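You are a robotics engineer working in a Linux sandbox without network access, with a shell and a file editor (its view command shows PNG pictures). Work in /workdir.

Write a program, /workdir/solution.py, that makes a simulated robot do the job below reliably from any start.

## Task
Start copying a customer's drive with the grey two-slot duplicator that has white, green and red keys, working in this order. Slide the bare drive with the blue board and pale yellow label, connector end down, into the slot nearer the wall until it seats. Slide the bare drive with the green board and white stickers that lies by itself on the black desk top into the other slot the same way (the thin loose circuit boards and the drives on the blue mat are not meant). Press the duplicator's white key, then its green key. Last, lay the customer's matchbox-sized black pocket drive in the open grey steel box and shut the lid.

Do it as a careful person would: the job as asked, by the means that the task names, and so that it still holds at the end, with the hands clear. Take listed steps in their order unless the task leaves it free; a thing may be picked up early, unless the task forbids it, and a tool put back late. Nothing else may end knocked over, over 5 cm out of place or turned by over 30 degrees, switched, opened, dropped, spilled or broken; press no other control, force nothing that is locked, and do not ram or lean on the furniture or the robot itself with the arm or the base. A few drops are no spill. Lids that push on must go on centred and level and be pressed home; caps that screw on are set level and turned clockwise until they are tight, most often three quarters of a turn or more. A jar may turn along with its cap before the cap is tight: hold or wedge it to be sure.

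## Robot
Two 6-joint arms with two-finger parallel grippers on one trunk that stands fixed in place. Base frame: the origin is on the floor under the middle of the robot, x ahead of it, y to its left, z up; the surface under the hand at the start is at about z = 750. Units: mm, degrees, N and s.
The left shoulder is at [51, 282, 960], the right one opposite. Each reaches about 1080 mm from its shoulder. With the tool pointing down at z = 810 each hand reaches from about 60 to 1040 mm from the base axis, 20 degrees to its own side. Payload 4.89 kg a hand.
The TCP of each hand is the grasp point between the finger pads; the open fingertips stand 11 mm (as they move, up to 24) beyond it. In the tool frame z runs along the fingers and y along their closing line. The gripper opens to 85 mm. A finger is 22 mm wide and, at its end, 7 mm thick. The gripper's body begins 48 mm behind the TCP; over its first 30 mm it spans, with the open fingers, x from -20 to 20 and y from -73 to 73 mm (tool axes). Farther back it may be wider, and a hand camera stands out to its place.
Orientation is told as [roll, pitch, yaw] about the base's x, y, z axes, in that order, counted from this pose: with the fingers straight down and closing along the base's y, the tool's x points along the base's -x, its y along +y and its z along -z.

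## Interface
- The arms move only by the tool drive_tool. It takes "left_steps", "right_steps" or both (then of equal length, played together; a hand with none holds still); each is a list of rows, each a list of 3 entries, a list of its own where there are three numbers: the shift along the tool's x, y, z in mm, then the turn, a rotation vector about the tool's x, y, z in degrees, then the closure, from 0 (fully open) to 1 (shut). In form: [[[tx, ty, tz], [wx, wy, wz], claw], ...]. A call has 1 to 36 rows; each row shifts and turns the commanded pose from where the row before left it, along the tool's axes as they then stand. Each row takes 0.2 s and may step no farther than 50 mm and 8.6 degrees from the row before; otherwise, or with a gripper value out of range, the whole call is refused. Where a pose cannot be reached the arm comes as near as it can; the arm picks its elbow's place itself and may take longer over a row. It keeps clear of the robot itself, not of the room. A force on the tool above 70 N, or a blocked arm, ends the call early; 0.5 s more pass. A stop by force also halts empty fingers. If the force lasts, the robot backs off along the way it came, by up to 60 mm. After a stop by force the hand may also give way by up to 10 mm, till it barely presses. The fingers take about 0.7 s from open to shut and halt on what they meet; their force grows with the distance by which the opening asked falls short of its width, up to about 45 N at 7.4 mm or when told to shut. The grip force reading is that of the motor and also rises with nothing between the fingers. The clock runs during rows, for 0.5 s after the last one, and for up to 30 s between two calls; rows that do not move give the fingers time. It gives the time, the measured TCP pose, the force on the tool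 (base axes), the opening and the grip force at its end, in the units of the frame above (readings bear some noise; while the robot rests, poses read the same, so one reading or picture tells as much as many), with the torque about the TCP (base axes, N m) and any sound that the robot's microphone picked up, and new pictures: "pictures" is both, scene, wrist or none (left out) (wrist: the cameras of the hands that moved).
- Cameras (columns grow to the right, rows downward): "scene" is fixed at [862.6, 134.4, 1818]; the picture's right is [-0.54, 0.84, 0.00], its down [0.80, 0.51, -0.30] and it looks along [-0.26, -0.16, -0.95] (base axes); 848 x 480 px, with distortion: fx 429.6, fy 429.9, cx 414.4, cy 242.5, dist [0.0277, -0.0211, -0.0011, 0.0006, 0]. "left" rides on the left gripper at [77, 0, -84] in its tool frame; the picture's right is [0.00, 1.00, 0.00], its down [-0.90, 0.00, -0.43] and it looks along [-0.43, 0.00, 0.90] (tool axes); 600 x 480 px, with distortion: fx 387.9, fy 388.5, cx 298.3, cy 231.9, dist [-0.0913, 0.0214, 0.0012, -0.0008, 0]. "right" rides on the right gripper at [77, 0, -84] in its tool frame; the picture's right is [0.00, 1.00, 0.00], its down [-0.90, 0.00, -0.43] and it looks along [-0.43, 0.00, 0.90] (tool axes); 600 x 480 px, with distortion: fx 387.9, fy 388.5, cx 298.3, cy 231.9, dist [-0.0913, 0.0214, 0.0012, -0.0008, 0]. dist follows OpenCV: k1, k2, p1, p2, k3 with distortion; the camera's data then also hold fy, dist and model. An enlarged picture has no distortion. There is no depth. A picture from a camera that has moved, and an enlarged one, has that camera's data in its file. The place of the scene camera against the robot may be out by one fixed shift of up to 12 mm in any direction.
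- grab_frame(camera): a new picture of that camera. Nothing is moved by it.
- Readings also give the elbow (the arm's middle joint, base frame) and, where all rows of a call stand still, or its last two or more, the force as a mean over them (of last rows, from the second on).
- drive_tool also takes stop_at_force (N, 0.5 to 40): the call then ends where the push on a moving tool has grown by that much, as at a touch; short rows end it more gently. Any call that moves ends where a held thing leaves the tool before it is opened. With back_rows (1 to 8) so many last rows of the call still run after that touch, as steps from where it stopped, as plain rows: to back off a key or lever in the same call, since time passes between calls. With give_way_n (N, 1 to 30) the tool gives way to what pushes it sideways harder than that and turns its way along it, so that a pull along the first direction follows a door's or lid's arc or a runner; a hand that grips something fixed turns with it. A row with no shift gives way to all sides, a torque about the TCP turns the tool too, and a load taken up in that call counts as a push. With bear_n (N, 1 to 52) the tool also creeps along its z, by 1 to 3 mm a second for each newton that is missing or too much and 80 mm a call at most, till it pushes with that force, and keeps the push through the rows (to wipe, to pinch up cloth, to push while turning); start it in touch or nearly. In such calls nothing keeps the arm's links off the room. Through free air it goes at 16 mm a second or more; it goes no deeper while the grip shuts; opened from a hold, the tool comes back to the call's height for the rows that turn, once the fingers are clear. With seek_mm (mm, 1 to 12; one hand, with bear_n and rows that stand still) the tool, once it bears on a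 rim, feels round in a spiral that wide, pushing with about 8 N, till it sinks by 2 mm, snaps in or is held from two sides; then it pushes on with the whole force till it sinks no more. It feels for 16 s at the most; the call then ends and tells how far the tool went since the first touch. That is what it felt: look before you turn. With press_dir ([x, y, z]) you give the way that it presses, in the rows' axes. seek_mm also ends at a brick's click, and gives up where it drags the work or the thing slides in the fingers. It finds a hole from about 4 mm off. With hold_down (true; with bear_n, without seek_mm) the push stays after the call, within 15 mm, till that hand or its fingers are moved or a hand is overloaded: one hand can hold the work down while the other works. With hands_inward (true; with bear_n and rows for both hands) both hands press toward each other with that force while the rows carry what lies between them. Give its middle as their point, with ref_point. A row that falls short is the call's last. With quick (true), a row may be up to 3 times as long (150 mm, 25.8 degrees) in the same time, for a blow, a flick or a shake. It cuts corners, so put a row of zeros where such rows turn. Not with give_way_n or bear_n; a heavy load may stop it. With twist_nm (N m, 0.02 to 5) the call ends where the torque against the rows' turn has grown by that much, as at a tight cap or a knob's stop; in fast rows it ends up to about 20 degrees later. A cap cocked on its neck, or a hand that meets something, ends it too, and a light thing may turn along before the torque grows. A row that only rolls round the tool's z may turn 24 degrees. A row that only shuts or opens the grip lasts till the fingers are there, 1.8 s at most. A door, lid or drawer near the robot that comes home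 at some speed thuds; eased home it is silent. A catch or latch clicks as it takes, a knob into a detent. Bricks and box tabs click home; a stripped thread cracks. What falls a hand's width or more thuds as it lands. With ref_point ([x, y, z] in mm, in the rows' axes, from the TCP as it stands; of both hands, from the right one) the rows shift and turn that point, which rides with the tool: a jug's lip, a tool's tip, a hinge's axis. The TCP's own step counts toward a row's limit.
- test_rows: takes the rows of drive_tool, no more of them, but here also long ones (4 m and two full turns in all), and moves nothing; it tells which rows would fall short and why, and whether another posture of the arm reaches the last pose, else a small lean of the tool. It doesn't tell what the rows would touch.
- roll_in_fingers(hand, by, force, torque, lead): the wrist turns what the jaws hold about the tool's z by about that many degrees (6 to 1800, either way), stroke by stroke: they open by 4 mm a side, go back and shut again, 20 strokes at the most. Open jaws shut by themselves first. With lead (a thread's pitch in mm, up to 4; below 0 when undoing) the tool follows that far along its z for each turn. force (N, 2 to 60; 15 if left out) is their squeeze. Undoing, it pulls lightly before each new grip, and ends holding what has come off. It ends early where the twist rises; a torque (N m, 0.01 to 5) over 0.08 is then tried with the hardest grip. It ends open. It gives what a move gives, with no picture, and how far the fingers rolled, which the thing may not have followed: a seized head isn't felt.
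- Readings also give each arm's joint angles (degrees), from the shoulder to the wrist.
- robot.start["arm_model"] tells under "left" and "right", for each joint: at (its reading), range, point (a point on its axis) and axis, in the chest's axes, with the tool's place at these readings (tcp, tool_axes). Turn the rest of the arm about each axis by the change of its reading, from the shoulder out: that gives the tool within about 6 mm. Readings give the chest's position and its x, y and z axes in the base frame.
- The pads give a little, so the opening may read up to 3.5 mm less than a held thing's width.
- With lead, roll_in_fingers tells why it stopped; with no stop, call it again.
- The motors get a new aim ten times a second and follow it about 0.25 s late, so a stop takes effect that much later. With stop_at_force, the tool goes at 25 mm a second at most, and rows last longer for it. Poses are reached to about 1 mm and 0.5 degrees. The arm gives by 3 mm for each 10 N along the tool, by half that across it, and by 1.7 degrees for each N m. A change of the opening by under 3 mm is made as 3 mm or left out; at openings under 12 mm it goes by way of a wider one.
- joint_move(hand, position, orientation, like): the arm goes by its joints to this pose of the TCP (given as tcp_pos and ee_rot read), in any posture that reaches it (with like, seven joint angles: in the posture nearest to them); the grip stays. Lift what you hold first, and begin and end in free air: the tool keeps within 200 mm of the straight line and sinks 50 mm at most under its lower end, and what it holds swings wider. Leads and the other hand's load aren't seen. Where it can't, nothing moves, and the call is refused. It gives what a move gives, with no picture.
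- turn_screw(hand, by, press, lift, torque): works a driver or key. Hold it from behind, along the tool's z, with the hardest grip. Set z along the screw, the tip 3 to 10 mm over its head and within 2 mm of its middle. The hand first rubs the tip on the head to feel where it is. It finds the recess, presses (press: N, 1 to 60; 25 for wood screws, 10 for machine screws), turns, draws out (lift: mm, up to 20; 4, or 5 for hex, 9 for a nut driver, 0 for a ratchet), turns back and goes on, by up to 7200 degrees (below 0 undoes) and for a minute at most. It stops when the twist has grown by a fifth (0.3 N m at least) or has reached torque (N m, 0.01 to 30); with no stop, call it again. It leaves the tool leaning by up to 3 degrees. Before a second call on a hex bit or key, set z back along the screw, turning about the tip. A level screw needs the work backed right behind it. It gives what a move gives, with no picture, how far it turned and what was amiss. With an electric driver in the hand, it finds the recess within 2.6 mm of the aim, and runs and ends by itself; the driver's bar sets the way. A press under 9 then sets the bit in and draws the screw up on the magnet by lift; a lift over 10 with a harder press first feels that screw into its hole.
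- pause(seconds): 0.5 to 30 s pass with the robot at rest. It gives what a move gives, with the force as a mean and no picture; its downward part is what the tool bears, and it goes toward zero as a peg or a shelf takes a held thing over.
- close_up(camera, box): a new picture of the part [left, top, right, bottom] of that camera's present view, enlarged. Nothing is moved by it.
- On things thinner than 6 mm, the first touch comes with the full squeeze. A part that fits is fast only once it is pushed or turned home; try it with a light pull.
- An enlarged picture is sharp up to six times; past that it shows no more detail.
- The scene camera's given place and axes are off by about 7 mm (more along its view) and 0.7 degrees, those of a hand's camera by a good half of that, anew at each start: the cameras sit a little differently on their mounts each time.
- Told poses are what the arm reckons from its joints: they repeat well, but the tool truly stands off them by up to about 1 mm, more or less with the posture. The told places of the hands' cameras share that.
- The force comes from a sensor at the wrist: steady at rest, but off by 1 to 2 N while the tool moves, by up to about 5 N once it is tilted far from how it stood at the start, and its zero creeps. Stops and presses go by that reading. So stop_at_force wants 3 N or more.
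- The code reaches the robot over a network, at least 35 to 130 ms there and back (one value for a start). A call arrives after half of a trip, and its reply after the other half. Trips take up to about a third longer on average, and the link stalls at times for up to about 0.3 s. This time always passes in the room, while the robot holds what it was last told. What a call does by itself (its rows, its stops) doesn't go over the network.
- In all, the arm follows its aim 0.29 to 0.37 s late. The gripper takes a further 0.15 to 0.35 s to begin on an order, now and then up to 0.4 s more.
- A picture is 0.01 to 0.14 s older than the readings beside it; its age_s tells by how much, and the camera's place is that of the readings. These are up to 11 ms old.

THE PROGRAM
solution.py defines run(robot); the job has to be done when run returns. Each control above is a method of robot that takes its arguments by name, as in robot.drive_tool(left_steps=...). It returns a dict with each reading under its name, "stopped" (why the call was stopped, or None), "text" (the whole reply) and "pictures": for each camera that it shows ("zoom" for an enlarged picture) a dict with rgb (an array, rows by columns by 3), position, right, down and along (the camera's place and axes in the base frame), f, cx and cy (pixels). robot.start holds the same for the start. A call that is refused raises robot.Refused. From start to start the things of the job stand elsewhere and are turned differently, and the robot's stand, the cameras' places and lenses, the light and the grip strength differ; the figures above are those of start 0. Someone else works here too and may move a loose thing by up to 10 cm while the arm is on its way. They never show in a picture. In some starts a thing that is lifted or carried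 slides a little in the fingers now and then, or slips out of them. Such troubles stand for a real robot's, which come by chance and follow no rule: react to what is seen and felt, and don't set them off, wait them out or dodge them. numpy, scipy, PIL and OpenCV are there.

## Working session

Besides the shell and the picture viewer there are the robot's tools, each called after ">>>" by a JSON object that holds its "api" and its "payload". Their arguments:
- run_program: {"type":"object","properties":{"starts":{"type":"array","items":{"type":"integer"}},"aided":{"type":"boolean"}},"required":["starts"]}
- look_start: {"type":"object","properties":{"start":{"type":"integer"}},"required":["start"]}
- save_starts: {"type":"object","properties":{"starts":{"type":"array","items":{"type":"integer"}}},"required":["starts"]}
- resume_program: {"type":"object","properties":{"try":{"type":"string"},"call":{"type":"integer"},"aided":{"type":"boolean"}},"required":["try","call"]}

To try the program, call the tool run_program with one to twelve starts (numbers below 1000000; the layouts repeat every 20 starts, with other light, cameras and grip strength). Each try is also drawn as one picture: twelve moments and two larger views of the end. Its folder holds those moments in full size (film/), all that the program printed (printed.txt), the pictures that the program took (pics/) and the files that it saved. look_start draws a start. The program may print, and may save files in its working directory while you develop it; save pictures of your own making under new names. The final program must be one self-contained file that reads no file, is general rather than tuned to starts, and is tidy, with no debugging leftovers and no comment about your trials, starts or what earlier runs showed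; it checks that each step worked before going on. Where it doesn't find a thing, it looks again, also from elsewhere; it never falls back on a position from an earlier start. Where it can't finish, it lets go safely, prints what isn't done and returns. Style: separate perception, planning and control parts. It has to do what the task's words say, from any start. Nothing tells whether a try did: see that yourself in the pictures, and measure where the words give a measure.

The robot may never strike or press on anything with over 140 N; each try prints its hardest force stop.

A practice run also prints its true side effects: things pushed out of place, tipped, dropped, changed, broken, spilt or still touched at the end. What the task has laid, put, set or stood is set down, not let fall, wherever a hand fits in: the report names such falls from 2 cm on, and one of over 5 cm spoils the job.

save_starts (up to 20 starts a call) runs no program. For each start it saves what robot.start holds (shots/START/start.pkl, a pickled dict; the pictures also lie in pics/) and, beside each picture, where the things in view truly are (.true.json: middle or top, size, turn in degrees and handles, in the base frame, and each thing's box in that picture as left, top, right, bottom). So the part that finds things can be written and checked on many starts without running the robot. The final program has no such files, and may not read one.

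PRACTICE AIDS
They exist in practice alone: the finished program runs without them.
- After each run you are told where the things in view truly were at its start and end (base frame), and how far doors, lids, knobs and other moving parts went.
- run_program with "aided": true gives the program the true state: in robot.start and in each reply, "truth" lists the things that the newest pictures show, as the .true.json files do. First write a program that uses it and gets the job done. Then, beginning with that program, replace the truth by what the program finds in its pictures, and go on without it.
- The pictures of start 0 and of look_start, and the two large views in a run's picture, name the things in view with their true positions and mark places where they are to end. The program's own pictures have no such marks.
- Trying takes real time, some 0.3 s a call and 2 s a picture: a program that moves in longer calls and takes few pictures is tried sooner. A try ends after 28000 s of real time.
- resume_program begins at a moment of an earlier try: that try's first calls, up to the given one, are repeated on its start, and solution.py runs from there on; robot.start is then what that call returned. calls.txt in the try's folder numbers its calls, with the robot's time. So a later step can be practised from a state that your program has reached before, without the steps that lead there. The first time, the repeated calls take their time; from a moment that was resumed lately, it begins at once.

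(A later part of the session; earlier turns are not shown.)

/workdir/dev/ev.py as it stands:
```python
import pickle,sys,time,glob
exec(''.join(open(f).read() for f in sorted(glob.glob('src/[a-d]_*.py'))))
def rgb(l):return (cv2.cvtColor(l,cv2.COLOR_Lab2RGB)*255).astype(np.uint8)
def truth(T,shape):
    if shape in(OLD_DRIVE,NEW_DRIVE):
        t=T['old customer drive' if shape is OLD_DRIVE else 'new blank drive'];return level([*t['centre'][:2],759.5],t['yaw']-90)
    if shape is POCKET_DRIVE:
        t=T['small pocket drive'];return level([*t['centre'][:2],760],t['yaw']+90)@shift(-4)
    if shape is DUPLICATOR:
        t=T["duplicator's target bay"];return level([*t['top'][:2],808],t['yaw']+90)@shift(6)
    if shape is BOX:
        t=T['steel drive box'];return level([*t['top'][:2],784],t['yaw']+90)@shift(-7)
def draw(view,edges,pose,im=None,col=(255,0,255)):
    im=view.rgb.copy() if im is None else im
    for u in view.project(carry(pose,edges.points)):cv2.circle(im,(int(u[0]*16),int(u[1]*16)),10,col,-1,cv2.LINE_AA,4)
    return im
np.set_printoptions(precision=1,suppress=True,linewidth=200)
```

```bash
cd /workdir; cat src/f_hand.py
```

```text
# ======================================================================================
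# Control
# ======================================================================================

class Setback(Exception):
    """Something did not go as planned; the step can be tried anew."""


class NoWay(Setback):
    """The hand lacks the reach or the room for what was planned."""


class HemmedIn(Setback):
    """The fingers met something before they were in place."""


class Desk:
    """What is known of the things on the desk."""

    def __init__(self):
        self.last_seen = {}
        self.left_at = {}  # For the things that have been handled: where they left the fingers.

    def __getitem__(self, shape):
        return self.last_seen[shape]

    @property
    def duplicator(self):
        """The duplicator's pose at its true height rather than at the height at which it appeared."""
        return laid_flat(DUPLICATOR, self[DUPLICATOR])

    def note(self, shape, pose):
        """Only a thing that has been handled can be anything but flat on the desk."""
        flat = shape not in self.left_at or lies_flat(shape, pose)
        self.last_seen[shape] = laid_flat(shape, pose) if flat else pose

    def obstacles(self, apart_from=None):
        return [part for shape, pose in self.last_seen.items() if shape is not apart_from
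                for part in obstacles_of(shape, pose)]


class Hand:
    """One arm with its gripper and camera."""
    ROWS_PER_CALL = 36

    def __init__(self, robot, side, desk):
        self.robot, self.side, self.desk = robot, side, desk
        self.outward = 1 if side == "left" else -1
        self.reading = robot.start
        self.closure = 1 - min(self.gap, FULL_GAP) / FULL_GAP
        self.mount = np.zeros(6)
        self.load = self.load_width = None
        self.trail = []  # The poses since the load was gripped.
        self.dead_ends = []  # The poses at which the arm met something.

    @property
    def pose(self):
        pose = shift(*self.reading[f"{self.side}_tcp_pos"])
        pose[:3, :3] = Rotation.from_euler("xyz", self.reading[f"{self.side}_ee_rot"], degrees=True).as_matrix()
        return pose @ POINTING_DOWN

    @property
    def gap(self):
        return self.reading[f"{self.side}_finger_gap"]

    # Moving

    def steps(self, poses):
        steps = [step_between(start, end) for start, end in zip(poses, poses[1:])]
        return {f"{self.side}_steps": [[step[:3].tolist(), step[3:].tolist(), float(self.closure)] for step in steps]}

    def passed(self, poses):
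        """Those of the poses that the hand has come through."""
        return poses[:np.argmin([np.hypot(*apart(self.pose, pose)) for pose in poses]) + 1]

    def play(self, poses, **options):
        """Run through the poses. Tells whether the hand met something; raises if its load slips."""
        while len(poses) > 1:
            part = poses[:self.ROWS_PER_CALL + 1]
            self.reading = self.robot.drive_tool(**self.steps(part), **options)
            stop, passed = self.reading["stopped"] or "", self.passed(part)
            if self.load:
                self.trail += passed[1:]
                if "left the tool" in stop or abs(self.gap - self.load_width) > 5:
                    self.note_slip()
            if "left the tool" in stop:  # Empty fingers that spring back from the desk feel like that too.
                poses = course(self.pose, poses[min(len(passed), len(poses) - 1):], 45.0, 8.2)
            elif stop or "leant on" in self.reading["text"]:
                return True
            else:
                poses = poses[self.ROWS_PER_CALL:]
        return False

    def note_slip(self):
        """Note where the load was lost, or else that the fingers have caught it in some other way."""
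        load, self.load = self.load, None
        self.desk.left_at[load.shape] = (self.pose @ load.pose)[:2, 3]
        self.hold_still(4)
        if self.gap > 3:
            self.load, self.load_width = load, self.gap
        raise Setback(f"the {load.shape.name} slipped in the fingers")

    def hold_still(self, rows, **options):
        self.play([self.pose] * (rows + 1), **options)

    def move(self, *goals, stride=40.0, long_way=False):
        """Go through free air, more slowly with a load. If the arm does not get there, it goes back."""
        stride, angle = (min(stride, 25.0), 6.0) if self.load else (stride, 8.0)
        poses = course(self.pose, goals, stride, angle, long_way)
        if self.play(poses) or apart(self.pose, goals[-1])[0] > 8:
            self.dead_ends.append(self.pose)
            self.play(course(self.pose, self.passed(poses)[::-1], stride + 1, angle + 0.5))
            raise Setback(f"the {self.side} arm did not get through")

    def feel(self, *goals, force, stride=5.0):
        """Go until the push on the tool has grown by force, and tell whether it did."""
        return self.play(course(self.pose, goals, stride, 2.0), stop_at_force=force)

    def reaches(self, goals, long_way=False):
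        try:
            answer = self.robot.test_rows(**self.steps(course(self.pose, goals, 400.0, 60.0, long_way)))
        except self.robot.Refused:
            return False
        return "every row is in reach" in answer

    def set_out(self, plans, upto=None):
        """Go through the goals, up to a given one, of the first plan that has room and is in reach; give that plan."""
        room = Room(self.desk.obstacles(), self.outward, self.gap, self.load)
        dead_ends = [end for end in self.dead_ends if not is_near(end, self.pose, 40, 15)]
        for plan in plans:
            for long_way in (False, True) if room.lets_pass([self.pose, *plan.goals]) else ():
                poses = course(self.pose, plan.goals, 15.0, 10.0, long_way)
                if (room.lets_pass(poses) and not any(is_near(pose, end, 20, 8) for end in dead_ends for pose in poses)
                        and self.reaches([*plan.goals, *plan.further], long_way)):
                    self.move(*plan.goals[:upto], long_way=long_way)
                    return plan
        raise NoWay(f"the {self.side} hand has no way to its goal")

    def go_to_any(self, poses):
        self.set_out(Plan([pose]) for pose in poses)

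    def rise(self, height=TRAVEL_HEIGHT):
        """Go straight up; toward the robot or back along the fingers as well if that cannot be done."""
        if self.pose[2, 3] < height - 5:
            above = at_height(self.pose, height)
            try:
                self.go_to_any([above, shift(-100) @ above, at_height(self.pose @ shift(z=-150), height)])
            except NoWay:
                self.feel(above, force=10)

    def park(self):
        self.rise()
        self.go_to_any(shift(420, 420 * self.outward, height) @ tool_axes() for height in (1120, 1060))

    # Looking

    def look(self):
        self.hold_still(1, pictures="wrist")
        return self.view()

    def view(self):
        """The picture just taken, with the fingers left out."""
        view = View(self.reading["pictures"][self.side], self.mount)
        for body in finger_bodies(self.gap):
            view.hide(carry(self.pose, body))
        return view

    def calibrate(self):
        """Look at the desk from several sides to learn how the camera really sits on the hand."""
        views = []
        for back in (0, 70):
            for x, y, yaw, tilt, roll in CALIBRATION_LOOKS:
                post = overlook((x - back, y * self.outward, DESK), tool_axes(yaw * self.outward, tilt, roll))
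                with suppress(NoWay):
                    self.go_to_any([post])
                    views.append(self.look())
            mount = calibrate_mount(views)
            if mount is not None:
                self.mount = mount
                return
        raise Setback(f"the {self.side} camera could not be calibrated")

    def survey(self, place, yaw=0.0):
        """A view of a place on the desk from travel height, from well this side of the desk's far edge."""
        self.rise()
        tilt = 15 if yaw else np.interp(place[0], [350, 600, 800, 1050], [-15, 0, 0, 18])
        self.go_to_any(overlook((*place, DESK), tool_axes(yaw, tilt + more)) for more in (0, 12, -12, 24))
        return self.look()

    def see_load(self, view):
        """Note how the held drive sits in the fingers, and leave it out of the view."""
        shape = self.load.shape
        pose = locate_drive_near(view, shape, slipped_poses(self.pose, self.load))
        if pose is None:
            raise Setback(f"the {shape.name} does not sit in the fingers as it should")
        self.load = Load(shape, np.linalg.inv(self.pose) @ pose)
        view.hide(carry(pose, 1.03 * shape.corners))

    # Handling things

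    def open_to(self, gap):
        self.load, self.closure = None, 1 - gap / FULL_GAP
        self.hold_still(3)

    def touch_down(self, goal, early=5.0):
        """Sink until the tool touches about at the goal."""
        if self.feel(raised(goal, early + 3), force=6):
            raise HemmedIn(f"something is in the way of the {self.side} hand")
        if not self.feel(raised(goal, -10), force=4, stride=1.0):
            raise Setback(f"the {self.side} hand did not touch where it should")

    def grip(self, shape, grip):
        """Bring the open fingers to both sides of a thing and shut them. Beside a flat one they feel for the desk."""
        pose = self.desk[shape]
        shut = grasp(shape, pose, grip, shape.width)
        if lies_flat(shape, pose):
            self.touch_down(grasp(shape, pose, grip, self.gap))
            above = self.pose[2, 3] - grasp(shape, pose, grip, self.gap)[2, 3]
            if above > 4:
                raise HemmedIn(f"the fingers did not get down beside the {shape.name}")
            self.move(raised(shut, above + 3))
            self.move(raised(shut, above + 0.7))
        elif self.feel(shut @ shift(z=-45), shut @ shift(z=-1.5), force=5, stride=3.0):
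            self.move(self.pose @ shift(z=-30), stride=10.0)
            raise HemmedIn(f"the fingers did not get in beside the {shape.name}")
        self.closure = 1.0
        self.hold_still(5)
        caught = self.gap
        if abs(caught - shape.width) > 4:
            self.let_go()
            raise Setback(f"the fingers closed to {caught:.0f} mm, not on the {shape.name}")
        self.load, self.load_width, self.trail = Load(shape, np.linalg.inv(self.pose) @ pose), caught, [self.pose]
        self.desk.left_at[shape] = self.desk.last_seen.pop(shape)[:2, 3]

    def let_go(self):
        """Open just wide enough and draw back along the fingers."""
        if self.load:
            shape, pose = self.load.shape, self.pose @ self.load.pose
            self.desk.left_at[shape] = pose[:2, 3]
            self.desk.note(shape, pose)
        self.open_to(min(self.gap + 14, FULL_GAP))
        self.move(self.pose @ shift(z=-45), stride=10.0)

    def set_down(self, pose):
        """Lower the load to this pose, and let go once it bears there."""
        self.touch_down(holding(self.load, pose), early=12.0)
        self.let_go()

    def put_back(self):
        """Take the load back the way it came and set it down where it was."""
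        origin, *since = self.trail
        back = list(itertools.dropwhile(lambda pose: is_near(pose, origin, 20, 5), since))[::-1]
        if back:
            self.move(*back)
        self.feel(origin, raised(origin, -6), force=10, stride=2.0)
        self.let_go()

    def drag(self, touch, end):
        """Set the shut fingertips lightly on a thing and slide it along."""
        self.touch_down(touch, early=45.0)
        self.hold_still(6, bear_n=6)
        self.play(course(self.pose, [at_height(end, self.pose[2, 3])], 3.0, 2.0), bear_n=6)
        self.move(raised(self.pose, 30), stride=10.0)
```

```bash
cd /workdir; cat src/g_job.py
```

```text
class Scout:
    """Points the cameras at things and notes on the desk where they are."""
    SCENE_TILES = ((950, 0), (700, 0), (420, -40))
    SWEEP = ((800, -60), (800, 140), (1000, 50), (600, -120), (600, 120), (400, -120), (400, 100))

    def __init__(self, robot, desk):
        self.robot, self.desk = robot, desk

    def overview(self, shapes):
        """The rough poses of those of the things that the scene camera sees."""
        whole = View(self.robot.start["pictures"]["scene"])
        found = {}
        for tile in self.SCENE_TILES:
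            missing = [shape for shape in shapes if shape not in found]
            if missing:
                middle = np.array([*tile, DESK])
                pixel, radius = whole.project(middle), 250 * whole.scale(middle)
                box = np.clip([pixel - radius, pixel + radius], 0, whole.rgb.shape[1::-1]).astype(int)
                view = View(self.robot.close_up(camera="scene", box=box.ravel().tolist())["pictures"]["zoom"])
                poses = {shape: locate(view, shape, tile, 270, FROM_AFAR) for shape in missing}
                found.update({shape: pose for shape, pose in poses.items() if pose is not None})
        return found

    def leads(self, hand, shape):
        """Places to look for a thing and the yaw to view them with, the likeliest first."""
        if shape in self.desk.last_seen:
            yield self.desk[shape][:2, 3], 0
        if shape in self.desk.left_at:
            yield from ((self.desk.left_at[shape], yaw) for yaw in (0, 45, -45))
        hand.park()
        yield from ((pose[:2, 3], 0) for pose in self.overview([shape]).values())
        yield from ((place, 0) for place in self.SWEEP)

    def find(self, hand, shape):
        search = locate_fallen if shape in self.desk.left_at else locate
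        for place, yaw in self.leads(hand, shape):
            with suppress(NoWay):
                pose = search(hand.survey(place, yaw), shape, place, 190)
                if pose is not None:
                    self.desk.note(shape, pose)
                    return
        if shape.back and shape in self.desk.last_seen:
            self.desk.left_at[shape] = self.desk.last_seen.pop(shape)[:2, 3]
        raise Setback(f"the {shape.name} was not found")

    def find_again(self, view, shape):
        """Note the exact pose of a loose thing that should still be where it was last seen."""
        pose, _ = confirm(view, shape, self.desk[shape], ANYHOW if shape in self.desk.left_at else ON_DESK, True)
        if pose is None:
            raise Setback(f"the {shape.name} is no longer where it was")
        self.desk.note(shape, pose)

    def see_duplicator(self, view):
        """Note the duplicator's pose as it appears in a view in which drives may hide parts of it."""
        top = DESK + DUPLICATOR.height
        for shape in self.desk.last_seen.keys() & {OLD_DRIVE, NEW_DRIVE}:
            corners = carry(self.desk[shape], 1.05 * shape.corners)
            if corners[:, 2].max() > top:
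                view.hide(np.maximum(corners, [-np.inf, -np.inf, top]))
        pose, _ = confirm(view, DUPLICATOR, self.desk[DUPLICATOR], (20, 20, 4, 0.3, 0.3, 10), expected=True)
        if pose is None:
            raise Setback("the duplicator is no longer where it was")
        self.desk.last_seen[DUPLICATOR] = level(pose[:3, 3], yaw_of(pose))

    def inspect_duplicator(self, hand):
        """A close view of the duplicator's top and front. A drive that has gone astray may hide too much of it."""
        for searched in (False, True):
            if searched or DUPLICATOR not in self.desk.last_seen:
                self.find(hand, DUPLICATOR)
            duplicator = self.desk[DUPLICATOR]
            post = viewpoint(carry(duplicator, (-15, 0, 5)), tool_axes(yaw_of(duplicator), 28), 220)
            hand.rise(post[2, 3])
            hand.set_out(Plan([at_height(post, height), post])
                         for height in (max(post[2, 3], hand.pose[2, 3]), TRAVEL_HEIGHT))
            with suppress(Setback):
                self.see_duplicator(hand.look())
                return hand.view()
            if self.desk.left_at.keys() - self.desk.last_seen.keys():
                return hand.view()
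        raise Setback("the duplicator cannot be made out")

    def look_into_slots(self, hand, shape):
        """The slot in which a drive stands and how far above its seat, or None and 0."""
        view = self.inspect_duplicator(hand)
        duplicator = self.desk[DUPLICATOR]
        for slot in (NEAR_SLOT, FAR_SLOT) if shape in self.desk.left_at else ():
            view.hide(carry(duplicator, block((-52, slot - 6), (-75, 75), (-DUPLICATOR.height, 1))))
            guesses = [drive_in_slot(duplicator, slot, height) for height in np.arange(-SLOT_DEPTH, 0, 3.0)]
            pose = locate_drive_near(view, shape, guesses)
            if pose is not None and any(is_near(pose, guess, 6, 8) for guess in guesses):
                standoff = pose[2, 3] - guesses[0][2, 3]
                self.desk.note(shape, raised(guesses[0], standoff))
                return slot, standoff
        return None, 0.0

    def look_at_box(self, hand):
        """A view of the whole box and its lid from above."""
        hand.rise()
        hand.go_to_any(sorted(box_lookouts(self.desk[BOX]), key=lambda post: apart(post, hand.pose)[1]))
        return hand.look()

    def inspect_box(self, hand):
        """A view of the open box from above, and the angle of its lid."""
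        for attempt in range(3):
            if attempt == 2 or BOX not in self.desk.last_seen:
                self.find(hand, BOX)
            view, before = self.look_at_box(hand), self.desk[BOX]
            box = locate(view, BOX, before[:2, 3], 120, expected=True)
            if box is not None:
                self.desk.note(BOX, box)
                angle = lid_angle(view, box)
                if angle is not None and is_near(box, before, 25, 15):
                    return view, angle
        raise Setback("the open box cannot be made out")

    def sees_box_shut(self, hand):
        return locate(self.look_at_box(hand), SHUT_BOX, self.desk[BOX][:2, 3], 120) is not None


class Job:
    """The steps of the task. Each one looks afresh, checks its result, and may be called again after a setback."""
    ATTEMPTS = 8

    def __init__(self, robot):
        self.robot, self.desk = robot, Desk()
        self.scout = Scout(robot, self.desk)
        self.left, self.right = Hand(robot, "left", self.desk), Hand(robot, "right", self.desk)

    # Picking things up

    def take(self, hand, shape, plans):
        """Lift a thing by the first of these plans that can be followed, and give the onward poses of that plan."""
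        hand.open_to(OPEN_GAPS[shape])
        grip, onward = hand.set_out(plans, upto=2).choice
        self.scout.find_again(hand.look(), shape)
        if lies_flat(shape, self.desk[shape]):
            hand.move(backed_off(grasp(shape, self.desk[shape], grip, OPEN_GAPS[shape]), 35))
            self.scout.find_again(hand.look(), shape)
        try:
            hand.grip(shape, grip)
        except HemmedIn:
            self.drag_free(hand, shape)
            raise
        hand.move(raised(hand.pose, 12), stride=6.0)
        return onward

    def drag_free(self, hand, shape):
        """Slide a thing that the fingers cannot get at a little way toward the clear place before the duplicator."""
        self.scout.find(hand, shape)
        hand.open_to(0)
        pose, clearing = self.desk[shape], staging_place(self.desk[DUPLICATOR])
        plan = hand.set_out(drag_plans(shape, pose, clearing, self.desk.obstacles(apart_from=shape)))
        hand.drag(*plan.further)

    def swing_drive(self, first, *later):
        """Bring the drive that was just lifted low over the desk to above the first pose, and see how it sits."""
        hand = self.left
        further = [holding(hand.load, pose) for pose in later]
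        hand.set_out(Plan(route, further) for lift in DRIVE_LIFTS
                     for route in low_routes(hand.load, hand.pose, [first], lift))
        hand.see_load(hand.look())

    def rearrange(self, shape):
        """Set a drive that cannot be taken straight to its slot down in a handier way."""
        hand, pose, obstacles = self.left, self.desk[shape], self.desk.obstacles(apart_from=shape)

        def has_room(place, grip):
            load = gripped(shape, grip)
            return Room(obstacles, hand.outward, OPEN_GAPS[shape], load).admits(holding(load, place))

        plans = (plan for place in better_places(self.desk.duplicator, pose) for grip in ALL_GRIPS
                 if has_room(place, grip) for plan in grip_plans(shape, pose, grip, [place, place]))
        try:
            onward = self.take(hand, shape, plans)
        except NoWay:
            self.drag_free(hand, shape)
            raise
        self.swing_drive(*onward)
        hand.set_down(onward[0])
        hand.rise()

    # The drives

    def fetch_drive(self, shape, slot):
        """Take a drive from the desk, turn it, stand it upright and bring it over its slot."""
        hand = self.left
        self.scout.find(hand, shape)
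        for _ in range(5):
            plans = (plan for grip in SLOT_GRIPS for plan in
                     grip_plans(shape, self.desk[shape], grip, way_into_slot(self.desk[DUPLICATOR], slot, grip)))
            try:
                onward = self.take(hand, shape, plans)
            except NoWay:
                self.rearrange(shape)
            else:
                self.swing_drive(*onward)
                hand.move(*(holding(hand.load, pose) for pose in onward[1:3]))
                return
        raise Setback(f"the {shape.name} cannot be taken")

    def regrip(self, shape):
        """Take hold of a drive that stands in a slot."""
        hand = self.left
        hand.open_to(OPEN_GAPS[shape])
        plans = (plan for grip in SLOT_GRIPS for plan in grip_plans(shape, self.desk[shape], grip))
        grip, _ = hand.set_out(plans, upto=2).choice
        hand.grip(shape, grip)

    def enter_slot(self, slot):
        """Line the held drive up with the slot by sight and lower its end into it."""
        hand = self.left

        def tool(height, ahead=0.0, aside=0.0):
            return holding(hand.load, drive_in_slot(self.desk[DUPLICATOR] @ shift(y=aside), slot + ahead, height))

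        def line_up():
            for _ in range(3):
                view = hand.look()
                hand.see_load(view)
                self.scout.see_duplicator(view)
                if is_near(at_height(hand.pose, tool(0)[2, 3]), tool(0), 3, 2):
                    break
                hand.move(tool(12), stride=10.0)

        for miss in ((0, 0), (0, 0), (1.5, 0), (-1.5, 0), (0, 1.5), (0, -1.5), (3, 0), (-3, 0)):
            line_up()
            hand.move(tool(7, *miss))
            hand.move(tool(4, *miss))
            if not hand.feel(tool(-10, *miss), force=4, stride=1.0):
                return
            hand.move(raised(hand.pose, 12), stride=4.0)
        raise Setback(f"the {hand.load.shape.name} does not enter its slot")

    def push_home(self, slot):
        """Push the held drive straight down until it bears, and let go of it."""
        hand = self.left
        seat = at_height(hand.pose, holding(hand.load, drive_in_slot(self.desk[DUPLICATOR], slot, -SLOT_DEPTH))[2, 3])
        if hand.pose[2, 3] < seat[2, 3] + 8 or not hand.feel(raised(seat, 6), force=10, stride=2.0):
            hand.feel(raised(seat, -18), force=12, stride=1.0)
        hand.let_go()

    def load_drive(self, shape, slot):
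        hand = self.left
        found, standoff = self.scout.look_into_slots(hand, shape)
        if found == slot and standoff < 2:
            return
        if found is None:
            self.fetch_drive(shape, slot)
        else:
            self.regrip(shape)
        if found not in (None, slot):
            hand.move(*(holding(hand.load, drive_in_slot(self.desk[DUPLICATOR], place, 16)) for place in (found, slot)),
                      stride=4.0)
        if found != slot:
            self.enter_slot(slot)
        self.push_home(slot)
        found, standoff = self.scout.look_into_slots(hand, shape)
        if found != slot or standoff >= 2:
            raise Setback(f"the {shape.name} is not seated")

    # The keys

    def press_key(self, key, before, after):
        """Press a key if the display reads as it should before, and see that it then reads as it should after."""
        hand = self.left
        view = self.scout.inspect_duplicator(hand)
        if read_display(view, self.desk[DUPLICATOR]) == before:
            hand.open_to(0)
            hand.move(raised(key_touch(self.desk.duplicator, key), 35))
            self.scout.see_duplicator(hand.look())
            touch = key_touch(self.desk.duplicator, key)
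            hand.move(raised(touch, 8), stride=10.0)
            hand.feel(raised(touch, -10), force=6, stride=1.0)
            hand.move(raised(touch, 25), stride=10.0)
            view = self.scout.inspect_duplicator(hand)
        word = read_display(view, self.desk[DUPLICATOR])
        if word not in after:
            raise Setback(f"the display reads {word or 'no known word'}")

    # The box

    def pocket_drive_is_stowed(self):
        view, _ = self.scout.inspect_box(self.right)
        return POCKET_DRIVE in self.desk.left_at and holds_pocket_drive(view, self.desk[BOX])

    def stow_pocket_drive(self):
        hand = self.right
        if self.pocket_drive_is_stowed():
            return
        self.scout.find(hand, POCKET_DRIVE)
        pose, box = self.desk[POCKET_DRIVE], self.desk[BOX]
        try:
            self.take(hand, POCKET_DRIVE, (plan for grip in ALL_GRIPS for plan in grip_plans(POCKET_DRIVE, pose, grip)))
        except NoWay:
            self.drag_free(hand, POCKET_DRIVE)
            raise
        laid = hand.set_out(box_plans(hand.load, hand.pose, box), upto=-1).choice
        if has_moved(hand.look(), BOX, box):
            raise Setback("the box is no longer where it was")
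        hand.set_down(laid)
        if not self.pocket_drive_is_stowed():
            raise Setback("the pocket drive is not in the box")

    def shut_lid(self):
        hand = self.right
        if self.scout.sees_box_shut(hand):
            return
        _, angle = self.scout.inspect_box(hand)
        hand.open_to(LID_GAP)
        first, *arc, last, free, clear = hand.set_out(lid_plans(self.desk[BOX], angle)).further
        hand.move(first @ shift(z=-32))
        if has_moved(hand.look(), BOX, self.desk[BOX]):
            raise Setback("the box is no longer where it was")
        if hand.feel(first, force=4, stride=2.0) or hand.feel(*arc, force=10):
            hand.move(hand.pose @ shift(z=-50), stride=10.0)
            raise Setback("the fingers met something at the lid")
        hand.move(last, stride=1.5)
        hand.move(free, stride=0.8)
        hand.move(clear, stride=10.0)
        if not self.scout.sees_box_shut(hand):
            raise Setback("the lid is not shut")

    # The whole

    def prepare(self):
        self.right.park()
        self.left.park()
        self.desk.last_seen.update(self.scout.overview([DUPLICATOR, OLD_DRIVE, NEW_DRIVE, POCKET_DRIVE, BOX]))
        self.left.calibrate()

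    def change_hands(self):
        self.left.park()
        self.right.calibrate()

    def free_hands(self):
        """Put back what is still held, or else set it down where it is, and get the hands up."""
        for hand in (self.left, self.right):
            with suppress(Setback, self.robot.Refused):
                if hand.load:
                    hand.put_back()
            with suppress(Setback, self.robot.Refused):
                if hand.load:
                    hand.feel(at_height(hand.pose, DESK), force=6)
                    hand.let_go()
                hand.rise()

    def achieve(self, name, step):
        """Try a step until it has worked, and tell whether it did."""
        for hand in (self.left, self.right):
            hand.dead_ends.clear()
        for _ in range(self.ATTEMPTS):
            try:
                step()
                return True
            except (Setback, self.robot.Refused) as setback:
                print(f"Setback while trying to {name}: {setback}")
                self.free_hands()
        return False

    def withdraw(self):
        for hand in (self.left, self.right):
            with suppress(Setback, self.robot.Refused):
                hand.park()


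def run(robot):
    job = Job(robot)
    steps = [("look over the desk", job.prepare),
             ("seat the blue drive in the far slot", lambda: job.load_drive(OLD_DRIVE, FAR_SLOT)),
             ("seat the green drive in the near slot", lambda: job.load_drive(NEW_DRIVE, NEAR_SLOT)),
             ("press the white key", lambda: job.press_key(WHITE_KEY, "STANDBY", ["READY"])),
             ("press the green key", lambda: job.press_key(GREEN_KEY, "READY", ["CLONING", "CLONED"])),
             ("change hands", job.change_hands),
             ("lay the pocket drive in the box", job.stow_pocket_drive),
             ("shut the lid", job.shut_lid)]
    while steps and job.achieve(*steps[0]):
        steps.pop(0)
    job.withdraw()
    print("Not done: " + "; ".join(name for name, _ in steps) if steps else "All steps are done.")
```

```bash
cd /workdir; cat src/z_dev.py dev/monkey.py; cat dev/show.py; ls dev; ls runs | tail -30
```

```text
# ---- development logging (not part of the final program)
import pickle, traceback, sys, os, time, random
np.set_printoptions(precision=1, suppress=True, linewidth=220)
_LOG = open("log.txt", "w")
_S = dict(n=0, p=0, truth={}, pics=[], drop=None)
def _w(*a): print(*a, file=_LOG, flush=True)
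def _stack():
    fr = sys._getframe(); names = []; hand = None
    while fr:
        if isinstance(fr.f_locals.get("self"), Hand) and hand is None: hand = fr.f_locals["self"]
        if fr.f_code.co_name not in ("_stack", "call", "call1", "play", "hold_still", "run", "_run", "<lambda>", "wrap", "<module>", "_run_code", "achieve", "go_to_any", "_run_module_as_main"): names.append(fr.f_code.co_name)
        fr = fr.f_back
    return names, hand
class _Robot:
    def __init__(s, r):
        s.r = r; s.start = r.start; s.Refused = r.Refused; s.note(r.start)
        if "scene" not in s.start["pictures"]: s.start = dict(s.start, pictures=s.grab_frame(camera="scene")["pictures"])
    def note(s, r):
        for t in r.get("truth") or []: _S["truth"][t["name"] + ("" if "centre" in t else "_top")] = t
    def __getattr__(s, name):
        def call1(**kw):
            _S["n"] += 1
            r = getattr(s.r, name)(**kw); s.note(r)
            if r.get("pictures"): _S["p"] += 1
            if name == "drive_tool":
                k = "left" if "left_steps" in kw else "right"
                ex = [x for x in r["text"].split("\n") if not x.startswith(("left_", "right_", "chest", "t:", "stopped", "truth", "hardest", "stops so")) and "joints allow" not in x and "picture" not in x]
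                names, _ = _stack()
                if "look" not in names[:2] or r["stopped"]: _w(f"#{_S['n']} t{r['t']:.0f} {k[0]} {'<'.join(names[:3])} n{len(kw[k+'_steps'])}", np.array(r[k + "_tcp_pos"]), np.array(r[k + "_ee_rot"]), "F", np.array(r.get(k + "_mean force", r[k + "_ft_force"])),
                   "gap", r[k + "_finger_gap"], "j6", r[k + "_joint angles"][-1], ("STOP " + r["stopped"][8:60]) if r["stopped"] else "", *[x[:90] for x in ex])
            elif name == "test_rows" and "every row is in reach" not in r: _w(f"#{_S['n']} test", r["text"][28:110])
            return r
        def call(**kw):
            d = _S["drop"]
            if d and name == "drive_tool":
                names, hand = _stack(); key = hand.side + "_steps"
                if hand.load and hand.load.shape is d[0] and d[1] in names[:3] and "look" not in names and len(kw[key]) >= d[3]:
                    _S["drop"] = None; k = max(1, int(d[2] * len(kw[key]))); z = [0., 0., 0.]
                    _w("DROP", d[0].name, d[1], k, "of", len(kw[key]))
                    r = call1(**{key: kw[key][:k] + [[z, z, max(0., 1 - (hand.gap + 7) / FULL_GAP)]] * 2 + [[z, z, 1.]] * 1})
                    return dict(r, stopped="stopped: the held thing left the tool")
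            return call1(**kw)
        return call
def _truth(shape):
    T = _S["truth"]
    try:
        if shape in (OLD_DRIVE, NEW_DRIVE):
            t = T["old customer drive" if shape is OLD_DRIVE else "new blank drive"]
            return level([*t["centre"][:2], 759.5], t["yaw"] - 90) if t["tilt"] < 3 and t["centre"][2] < 757 else (t["centre"], t["yaw"], t["tilt"])
        if shape is POCKET_DRIVE:
            t = T["small pocket drive"]; return level([*t["centre"][:2], t["centre"][2] + 5], t["yaw"] + 90) @ shift(-4) if t["tilt"] < 3 else (t["centre"], t["yaw"], t["tilt"])
        if shape is DUPLICATOR:
            t = T["duplicator's target bay_top"]; return level([*t["top"][:2], 808], t["yaw"] + 90) @ shift(6)
        if shape is BOX:
            t = T["steel drive box_top"]; return level([*t["top"][:2], 780.5], t["yaw"] + 90) @ shift(-7)
    except KeyError: return None
_confirm = confirm
def confirm(view, shape, guess, freedom=ON_DESK, expected=False):
    pose, score = _confirm(view, shape, guess, freedom, expected)
    if pose is not None or sys._getframe(1).f_code.co_name not in ("<genexpr>", "search"):
        face, over = shape.face_toward(view, guess)
        f = fit(view, face.edges, fit(view, face.edges, guess @ over, freedom, 5.).pose, freedom, 2.); T = _truth(shape); P = f.pose @ over
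        _w("   ", f"p{_S['p']}", face.name, "OK" if pose is not None else "NO", f"like {likeness(view, face, f.pose):.2f} sup {f.support:.2f} shown {f.shown:.2f}",
           *(("err", step_between(T, P)) if isinstance(T, np.ndarray) else ("mid", carry(P, (0, 0, -4.75)), "X", P[:3, 0] * 57.3, "Z", P[:3, 2] * 57.3, "true", T)))
        _S["pics"].append((_S["p"], face.name, guess, f.pose, np.packbits(view.clear), view.pose))
    return pose, score
def _logged(name):
    f = globals()[name]
    def wrap(*a, **k):
        r = f(*a, **k); _w("    ", name, "->", r); return r
    globals()[name] = wrap
for _n in ("calibrate_mount", "lid_angle", "read_display", "holds_pocket_drive", "has_moved"): _logged(_n)
_take = Hand.grip
def _grip(self, shape, grip):
    _w("    ", shape.name, grip); return _take(self, shape, grip)
Hand.grip = _grip
_print = print
def print(*a, **k):
    _print(*a, **k)
    if "file" not in k: _w("PRINT", *a)
_run = run
def run(robot):
    try: _run(_Robot(robot))
    except Exception: _w(traceback.format_exc()); _print(traceback.format_exc()[-600:])
    pickle.dump(_S["pics"], open("fits.pkl", "wb"))

def _run(robot):
    rnd = random.Random(str(robot.start["left_tcp_pos"]) + str(robot.start["pictures"]["scene"]["position"]))
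    shape = rnd.choice([OLD_DRIVE, NEW_DRIVE])
    phase = rnd.choice(["fetch_drive"] * 4 + ["enter_slot"] * 2 + ["swing_drive"])
    _S["drop"] = (shape, phase, rnd.uniform(0.7 if phase == "swing_drive" else 0.2, 1.0), 1 if phase == "enter_slot" else 8)
    print("monkey", shape.name, phase, round(_S["drop"][2], 2))
    job = Job(robot)
    steps = [("look", job.prepare), ("blue", lambda: job.load_drive(OLD_DRIVE, FAR_SLOT)), ("green", lambda: job.load_drive(NEW_DRIVE, NEAR_SLOT))][:2 if shape is OLD_DRIVE else 3]
    job.ATTEMPTS = 5
    while steps and job.achieve(*steps[0]): steps.pop(0)
    print("left", [s[0] for s in steps], read_display(job.scout.inspect_duplicator(job.left), job.desk[DUPLICATOR]))
# show.py run n1 n2 ... : pictures of these calls with the fitted edges
exec(open('dev/ev.py').read())
import json,os
from PIL import Image
def load(run,n):
    fs=[f for f in sorted(glob.glob(f'{run}/pics/*.png'),key=lambda f:int(os.path.basename(f).split('_')[0])) if not os.path.basename(f).startswith('000')][n-1:]
    p=json.load(open(fs[0][:-4]+'.json'));p['rgb']=np.array(Image.open(fs[0]).convert('RGB'));return p
def view_of(run,n,pose=None,clear=None):
    v=View(load(run,n))
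    if pose is not None:v.pose=pose
    if clear is not None:v.clear=np.unpackbits(clear).reshape(v.clear.shape)
    return v
SH={s.name:s for s in(OLD_DRIVE,NEW_DRIVE,POCKET_DRIVE,DUPLICATOR,BOX,COVER,POCKET_BACK,SHUT_BOX)}
if __name__=='__main__':
    run=glob.glob('runs/'+sys.argv[1]+'*')[0];F=pickle.load(open(run+'/fits.pkl','rb'));ims=[]
    for n in map(int,sys.argv[2:]):
        im=load(run,n)['rgb'].copy()
        for m,name,g,p,c,vp in F:
            if m==n:
                v=view_of(run,n,vp,c);im=draw(v,SH[name].edges,p,im)
                im[(v.clear-cv2.erode(v.clear,np.ones((3,3))))>0]=255,255,0
        cv2.putText(im,str(n),(5,20),0,.7,(255,255,0),2);ims.append(cv2.resize(im,(600,480)) if im.shape[1]!=600 else im)
    c=min(3,len(ims));ims+=[ims[0]*0]*(-len(ims)%c)
    cv2.imwrite('pics/a.png',np.vstack([np.hstack(ims[i:i+c]) for i in range(0,len(ims),c)])[...,::-1])
D.pkl
base.py
cal.py
col.py
disp.py
ev.py
exp2.py
exp3.py
exp4.py
flip.py
kin.py
lib.py
mean.pkl
monkey.py
mont.py
res1.py
show.py
t1.py
t10.py
t11.py
t12.py
t13.py
t14.py
t15.py
t16.py
t17.py
t18.py
t19.py
t2.py
t3.py
t4.py
t5.py
t6.py
t7.py
t8.py
t9.py
tab2.py
x20.npy
017_start104
017_start107
017_start109
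017_start111
017_start113
017_start119
018_start102
018_start105
018_start106
018_start108
018_start110
018_start112
018_start121
018_start124
019_start108
020_start103
021_start103
022_start103
023_start103
024_start103
025_start110
025_start121
026_start200
026_start201
026_start202
026_start203
026_start204
026_start205
026_start206
026_start207
```

```bash
cd /workdir; for s in 204 200; do echo == $s; awk '/DROP/{f=1} f' runs/026_start$s/log.txt | cut -c1-210 | head -24; done
```

```text
== 204
DROP blue drive enter_slot 1 of 1
#57 t130 l move<enter_slot<load_drive n4 [1031.6   49.5  876.3] [ -0.2 -54.7  -0.4] F [ 0.1  0.4 -0.8] gap 69.6 j6 9.4 
#58 t131 l note_slip<move<enter_slot n4 [1031.6   49.5  876.3] [ -0.2 -54.7  -0.4] F [ 0.1  0.3 -0.7] gap 69.6 j6 9.4 
PRINT Setback while trying to blue: the blue drive slipped in the fingers
#59 t134 l move<put_back<free_hands n36 [866.9  48.9 855.7] [ -0.3 -25.9   0.1] F [ 0.   0.7 -0.1] gap 18.9 j6 16.4 STOP in row 14 (left hand): the held thing left the tool;
#60 t136 l note_slip<move<put_back n4 [866.8  48.9 855.3] [ -0.2 -25.9   0. ] F [-0.1  0.3 -0.5] gap 0.0 j6 16.4 
#62 t138 l move<set_out<rise n4 [ 866.8   49.2 1000.2] [ -0.2 -25.8   0. ] F [-0.2  0.  -0.9] gap 0.0 j6 16.4 
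#64 t139 l move<set_out<inspect_duplicator n5 [935.5  50.4 907.9] [ -0.1 -27.9  -0.1] F [-0.1 -0.1  0. ] gap 0.0 j6 14.8 
    p16 duplicator NO like 0.01 sup 0.34 shown 0.90 err [40.2 -0.9  0.4  0.  -0.  -0.7]
    p16 blue drive OK like 0.84 sup 0.60 shown 0.29 mid [1012.7   49.3  816.3] X [ -1.4  -0.3 -57.3] Z [-57.3  -0.1   1.4] true ([1003.0, 48.0, 822.0], -88.0, 90)
    p16 blue drive NO like 0.00 sup 0.13 shown 0.17 mid [1049.6   47.9  823.4] X [ -0.4  -0.1 -57.3] Z [-57.3   0.2   0.4] true ([1003.0, 48.0, 822.0], -88.0, 90)
#67 t142 l move<set_out<rise n3 [935.7  50.5 999.8] [ -0.2 -28.   -0.1] F [-0.1 -0.3 -1.2] gap 0.0 j6 14.8 
#69 t144 l move<set_out<survey n5 [ 761.4   48.4 1000.3] [ 0.  -5.6 -0.2] F [ 0.  -0.3  0.1] gap 0.0 j6 18.4 
#72 t177 l move<set_out<survey n6 [753.4 -70.9 999.4] [  0.1 -14.8  45.2] F [ 0.6 -0.1 -0.3] gap 0.0 j6 75.1 
#75 t211 l move<set_out<survey n12 [ 752.6  168.6 1001. ] [ -0.1 -15.  -45. ] F [ 0.2 -0.3 -0.6] gap 0.0 j6 -37.7 
#78 t244 l move<set_out<park n11 [ 419.3  419.  1118.9] [-0.1 -0.3  0. ] F [ 1.1 -0.1  0. ] gap 0.0 j6 -21.8 
#83 t260 l move<set_out<survey n15 [717.7 -58.3 997.7] [0.4 0.2 0. ] F [ 0.7 -0.2  0.1] gap 0.0 j6 26.6 
#86 t292 l move<set_out<survey n5 [ 717.9  140.6 1000.2] [-0.1  0.1  0. ] F [ 0.5  0.  -0.2] gap 0.0 j6 12.2 
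#89 t324 l move<set_out<survey n4 [ 834.6   50.  1001.1] [ -0.2 -14.4   0.1] F [ 0.3 -0.3 -0.1] gap 0.0 j6 17.4 
#92 t356 l move<set_out<survey n9 [ 517.1 -119.   999. ] [ 0.1 -0.4 -0.3] F [0.7 0.3 0.3] gap 0.0 j6 38.6 
#95 t389 l move<set_out<survey n6 [ 517.7  120.4 1000.2] [0.  0.  0.1] F [ 0.3 -0.4  0.1] gap 0.0 j6 19.2 
#98 t422 l move<set_out<survey n7 [ 374.6 -119.8 1000.3] [ 0.  12.   0.2] F [1.1 0.5 0. ] gap 0.0 j6 43.7 
#101 t455 l move<set_out<survey n6 [ 375.1  100.1 1000.5] [-0.1 12.1 -0.2] F [ 0.3  0.3 -0.1] gap 0.0 j6 24.4 
PRINT Setback while trying to blue: the blue drive was not found
== 200
DROP green drive enter_slot 1 of 1
#113 t214 l move<enter_slot<load_drive n4 [994.4  43.9 882.4] [  0.4 -56.1   0.1] F [-3.2 -1.3  4.2] gap 0.0 j6 10.3 STOP in row 4 (left hand): the held thing left the tool; 
#114 t215 l note_slip<move<enter_slot n4 [994.5  44.3 882.4] [  0.3 -56.    0.1] F [-1.5 -0.8  2.2] gap 0.0 j6 10.3 
PRINT Setback while trying to green: the green drive slipped in the fingers
#116 t216 l move<set_out<rise n3 [996.1  45.3 969.9] [  0.5 -55.7   0.1] F [ 0.4  1.6 -1. ] gap 0.0 j6 10.4 STOP in row 3 (left hand): the held thing left the tool; 
#117 t217 l move<set_out<rise n1 [993.9  44.9 999.5] [  0.4 -55.8   0.2] F [ 0.   1.6 -1. ] gap 0.0 j6 10.4 
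#119 t220 l move<set_out<inspect_duplicator n7 [936.   49.2 906.4] [ -0.2 -28.3   0.2] F [-0.4  1.3 -0.2] gap 0.0 j6 15.1 
    p26 duplicator NO like -0.06 sup 0.16 shown 0.83 err [ -2.  -21.   -5.3   0.    0.   10.8]
    p26 green drive NO like 0.07 sup 0.20 shown 0.35 mid [1014.1   49.3  855.5] X [  0.2   0.1 -57.3] Z [-57.3  -0.3  -0.2] true ([1025.0, 71.0, 822.0], -102.0, 87)
    p26 green drive NO like 0.00 sup 0.13 shown 0.14 mid [1047.6   47.   821.1] X [  0.1  -0.  -57.3] Z [-57.3  -0.3  -0.1] true ([1025.0, 71.0, 822.0], -102.0, 87)
#122 t222 l move<set_out<rise n3 [ 935.8   49.  1000.1] [ -0.2 -28.2   0.2] F [-0.6  1.  -0.7] gap 0.0 j6 15.1 
#124 t224 l move<set_out<survey n3 [838.3  43.6 999.3] [  0.3 -15.    0. ] F [-0.5  0.5  0. ] gap 0.0 j6 17.7 
#126 test row 1 (row 1: joint 3 at its end (1 is at the shoulder); short by 55.0 mm and 19.0
#127 test row 4, 5, 6 (row 4: joint 3 at its end (1 is at the shoulder); short by 14.0 mm an
#128 test row 1 (row 1: joint 3 at its end (1 is at the shoulder); short by 50.0 mm and 12.0
#129 test row 4, 5, 6 (row 4: joint 6 at its end (1 is at the shoulder); short by 2.0 mm and
#130 test row 1 (row 1: joint 3 at its end (1 is at the shoulder); short by 69.0 mm and 26.0
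#131 test row 3, 4, 5, 6 (row 3: joint 3 at its end (1 is at the shoulder); short by 7.0 mm 
#132 test row 1 (row 1: joint 3 at its end (1 is at the shoulder); short by 78.0 mm and 11.0
#133 test row 5, 6 (row 5: joint 6 at its end (1 is at the shoulder); short by 53.0 mm and 5
#135 t258 l move<set_out<survey n6 [ 814.5  235.1 1000. ] [  0.  -27.5 -45.1] F [ 0.6  0.6 -1.2] gap 0.0 j6 -44.1 
#138 t292 l move<set_out<park n12 [ 419.8  420.3 1119.4] [ 0.  -0.4  0.2] F [-0.3 -0.1 -0.1] gap 0.0 j6 -21.9 
#143 t307 l move<set_out<survey n15 [715.5 -61.2 997.4] [ 0.2  0.2 -0.4] F [-0.6  0.6  0. ] gap 0.0 j6 26.5 
#146 t340 l move<set_out<survey n6 [716.8 140.5 999.9] [-0.1  0.1  0.1] F [-0.3  0.2  0.3] gap 0.0 j6 12.3 
```

```bash
cd /workdir; for s in 205; do echo == $s; awk '/DROP/{f=1} f' runs/026_start$s/log.txt | cut -c1-210 | awk '/ test /{n++; if(n>6) next} {print}' | head -60; done
```

```text
== 205
DROP blue drive enter_slot 1 of 1
#65 t142 l move<line_up<enter_slot n4 [1032.4   50.3  880.3] [ -0.5 -60.4   0.4] F [-1.  -1.1  1.8] gap 0.0 j6 8.6  heard: click, click, click
#66 t143 l note_slip<move<line_up n4 [1032.4   50.3  880.2] [ -0.5 -60.4   0.4] F [-1.1 -1.1  1.8] gap 0.0 j6 8.6 
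PRINT Setback while trying to blue: the blue drive slipped in the fingers
#68 t145 l move<set_out<rise n3 [1032.8   50.2  998.8] [ -0.5 -60.3   0.3] F [-1.4 -1.   1.3] gap 0.0 j6 8.6 
#70 t147 l move<set_out<inspect_duplicator n8 [936.4  50.3 907. ] [  0.1 -28.2  -0.1] F [ 0.2 -0.1  1.2] gap 0.0 j6 14.9 
    p18 duplicator NO like 0.18 sup 0.37 shown 0.90 err [ 0.8  0.5 -0.  -0.   0.1  0.1]
    p18 blue drive NO like 0.12 sup 0.17 shown 0.43 mid [1014.8   50.3  856.3] X [ -0.1  -0.1 -57.3] Z [-57.3  -0.1   0.1] true ([1004.0, 49.0, 815.0], -90.0, 176)
    p18 blue drive NO like 0.21 sup 0.05 shown 0.18 mid [1047.7   50.2  850.2] X [ -0.8   0.1 -57.3] Z [-57.3  -0.1   0.8] true ([1004.0, 49.0, 815.0], -90.0, 176)
#73 t150 l move<set_out<rise n3 [936.6  50.3 999.7] [  0.1 -28.2  -0.1] F [-0.1 -0.5  0.6] gap 0.0 j6 14.9 
#75 t152 l move<set_out<survey n3 [ 856.    50.  1000.8] [  0.  -17.4   0. ] F [ 0.4 -0.5  0.9] gap 0.0 j6 16.8 
    p19 drive cover OK like 0.88 sup 0.84 shown 0.77 mid [1048.5   54.5  781.7] X [55.  -2.5 16. ] Z [ 15.7  -5.3 -54.9] true ([1004.0, 49.0, 815.0], -90.0, 176)
    p19 drive cover OK like 0.80 sup 0.69 shown 0.69 mid [1048.5   42.5  782. ] X [54.8 -2.6 16.5] Z [ 16.2  -5.5 -54.7] true ([1004.0, 49.0, 815.0], -90.0, 176)
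#77 t160 l open_to<take<fetch_drive n3 [ 856.4   50.  1000.7] [  0.1 -17.3  -0.1] F [ 0.4 -0.4  0.8] gap 81.2 j6 16.8 
#78 t161 l open_to<take<rearrange n3 [ 856.4   50.  1000.7] [  0.1 -17.3  -0.1] F [ 0.4 -0.4  0.8] gap 81.2 j6 16.8 
#80 t163 l move<set_out<survey n1 [859.4  54.  999.5] [ -0.4 -18.3   0.6] F [-0.2 -0.4  0. ] gap 81.2 j6 17.0 
    p20 drive cover OK like 0.86 sup 0.74 shown 1.00 mid [1075.4   58.1  748.9] X [56.4 -1.5 10.2] Z [ 10.1  -3.  -56.3] true ([1004.0, 49.0, 815.0], -90.0, 176)
    p20 drive cover OK like 0.76 sup 0.67 shown 1.00 mid [1058.9   40.4  764.6] X [56.9  2.1  6.5] Z [  6.4   2.7 -56.9] true ([1004.0, 49.0, 815.0], -90.0, 176)
#82 t172 l open_to<drag_free<rearrange n3 [859.4  54.1 999.4] [ -0.4 -18.3   0.6] F [-0.2 -0.5  0.1] gap 0.0 j6 17.0 
#83 test row 1, 2, 3, 4, 5 (row 1: joint 3 at its end (1 is at the shoulder); short by 49.0
#84 test row 2, 3, 4, 5, 6, 7, 8 (row 2: joint 3 at its end (1 is at the shoulder); short b
#85 test row 1, 2, 3, 4 (row 1: joint 3 at its end (1 is at the shoulder); short by 65.0 mm
#86 test row 3, 4, 5, 6, 7, 8, 9 (row 3: joint 6 at its end (1 is at the shoulder); short b
#87 test row 1, 2, 3, 4 (row 1: joint 3 at its end (1 is at the shoulder); short by 121.0 m
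#88 test row 3, 4, 5, 6, 7, 8, 9 (row 3: joint 3 at its end (1 is at the shoulder); short b
PRINT Setback while trying to blue: the left hand has no way to its goal
#92 t174 l move<set_out<inspect_duplicator n5 [935.8  50.1 906.6] [  0.3 -28.   -0.2] F [ 0.2 -0.3  1. ] gap 0.0 j6 14.8 
    p21 duplicator NO like 0.19 sup 0.36 shown 0.90 err [ 0.8  0.3 -0.  -0.   0.1  0.2]
#95 t177 l move<set_out<rise n3 [936.2  49.9 999.9] [  0.3 -28.   -0.2] F [ 0.  -0.4  0.9] gap 0.0 j6 14.8 
#97 t179 l move<set_out<survey n3 [ 844.7   50.8 1000. ] [ -0.2 -16.   -0.1] F [ 0.4 -0.3  0.9] gap 0.0 j6 16.9 
#100 t186 l move<set_out<park n15 [ 419.1  418.8 1120.5] [-0.2 -0.4  0.2] F [0.4 0.7 0.6] gap 0.0 j6 -21.8 
#105 t205 l move<set_out<survey n15 [716.6 -60.1 996. ] [ 0.5  0.4 -0.3] F [0.5 0.1 0.3] gap 0.0 j6 26.5 
#108 t210 l move<set_out<survey n5 [717.4 140.8 999.5] [-0.1  0.4  0.2] F [0.2 0.4 0.4] gap 0.0 j6 12.3 
#111 t215 l move<set_out<survey n4 [ 834.3   49.8 1000.3] [ -0.2 -14.3   0.2] F [ 0.3 -0.8  0.8] gap 0.0 j6 17.4 
#114 t220 l move<set_out<survey n9 [ 517.4 -118.4 1001.9] [ 0.2 -0.2  0. ] F [0.5 0.4 0.7] gap 0.0 j6 38.8 
#117 t226 l move<set_out<survey n6 [518.4 120.6 999.4] [-0.1  0.3  0. ] F [0.7 0.3 0.1] gap 0.0 j6 18.8 
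#120 t231 l move<set_out<survey n8 [ 374.2 -119.9 1000.2] [-0.1 11.7 -0.1] F [ 0.9 -0.3  0.1] gap 0.0 j6 43.5 
#123 t237 l move<set_out<survey n6 [ 374.1   99.7 1000.3] [-0.1 12.   0. ] F [0.3 0.4 0. ] gap 0.0 j6 24.7 
PRINT Setback while trying to blue: the duplicator was not found
#126 t245 l move<set_out<inspect_duplicator n18 [936.5  50.1 907. ] [ -0.1 -28.1   0.4] F [ 0.2 -0.4  1.4] gap 0.0 j6 15.2 
    p33 duplicator NO like 0.18 sup 0.37 shown 0.95 err [ 0.5  0.5 -0.3 -0.   0.1  0.2]
#129 t247 l move<set_out<rise n3 [ 936.8   50.2 1000.1] [ -0.2 -28.1   0.4] F [-0.4  0.1  0.2] gap 0.0 j6 15.2 
#131 t249 l move<set_out<survey n3 [845.8  50.9 999.9] [  0.1 -16.1  -0.2] F [0.2 0.  0.7] gap 0.0 j6 16.8 
#134 t256 l move<set_out<park n15 [ 420.8  420.1 1121.7] [-0.2  0.1 -0.1] F [0.5 0.4 0.3] gap 0.0 j6 -22.0 
#139 t275 l move<set_out<survey n15 [718.1 -59.1 997.8] [ 0.3  0.3 -0.1] F [0.5 0.6 0.1] gap 0.0 j6 26.5 
#142 t280 l move<set_out<survey n5 [ 717.   140.  1000.9] [ 0.   0.2 -0.1] F [0.2 0.1 0.3] gap 0.0 j6 12.1 
#145 t285 l move<set_out<survey n4 [ 834.8   50.2 1000.4] [ -0.2 -14.5   0.3] F [-0.1 -0.3  0.6] gap 0.0 j6 17.5 
#148 t292 l move<set_out<survey n10 [ 517.8 -119.6  999.9] [ 0.  -0.3  0.2] F [-0.1 -0.3  0.6] gap 0.0 j6 39.0 
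#151 t297 l move<set_out<survey n6 [ 518.5  119.7 1000.4] [ 0.   0.2 -0.3] F [ 0.2 -0.1  0.6] gap 0.0 j6 18.8 
#154 t303 l move<set_out<survey n7 [ 375.3 -120.3 1000.6] [ 0.2 12.  -0.1] F [0.4 0.6 0. ] gap 0.0 j6 43.4 
#157 t309 l move<set_out<survey n6 [ 373.3  100.7 1000.2] [-0.2 11.8  0. ] F [-0.3  0.1  0.2] gap 0.0 j6 24.7 
PRINT Setback while trying to blue: the duplicator was not found
#160 t317 l move<set_out<inspect_duplicator n18 [936.9  52.2 905.4] [  0.  -27.9   0.4] F [-0.5 -1.   1.3] gap 0.0 j6 15.2 
    p45 duplicator NO like 0.18 sup 0.38 shown 0.90 err [ 0.7  0.4 -0.2 -0.   0.1  0.1]
#163 t319 l move<set_out<rise n3 [937.2  51.9 999.5] [  0.  -27.9   0.4] F [-0.3 -0.6  0.2] gap 0.0 j6 15.2 
#165 t321 l move<set_out<survey n3 [ 844.7   51.3 1000.1] [ -0.2 -15.8   0.1] F [-0.3 -0.6  0.4] gap 0.0 j6 17.1 
#168 t328 l move<set_out<park n15 [ 419.9  419.2 1119.8] [ 0.  -0.3 -0.2] F [0.1 0.3 0.2] gap 0.0 j6 -22.1 
#173 t348 l move<set_out<survey n15 [718.6 -57.9 998.5] [0.2 0.5 0.3] F [-0.5 -0.2  0.3] gap 0.0 j6 26.7 
#176 t354 l move<set_out<survey n5 [ 718.6  139.5 1000.5] [-0.3 -0.1 -0.2] F [ 0.1 -0.4  0.8] gap 0.0 j6 12.0 
#179 t359 l move<set_out<survey n4 [834.4  50.3 999.7] [  0.2 -14.3  -0.2] F [-0.1 -0.7  0.4] gap 0.0 j6 17.1 
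```

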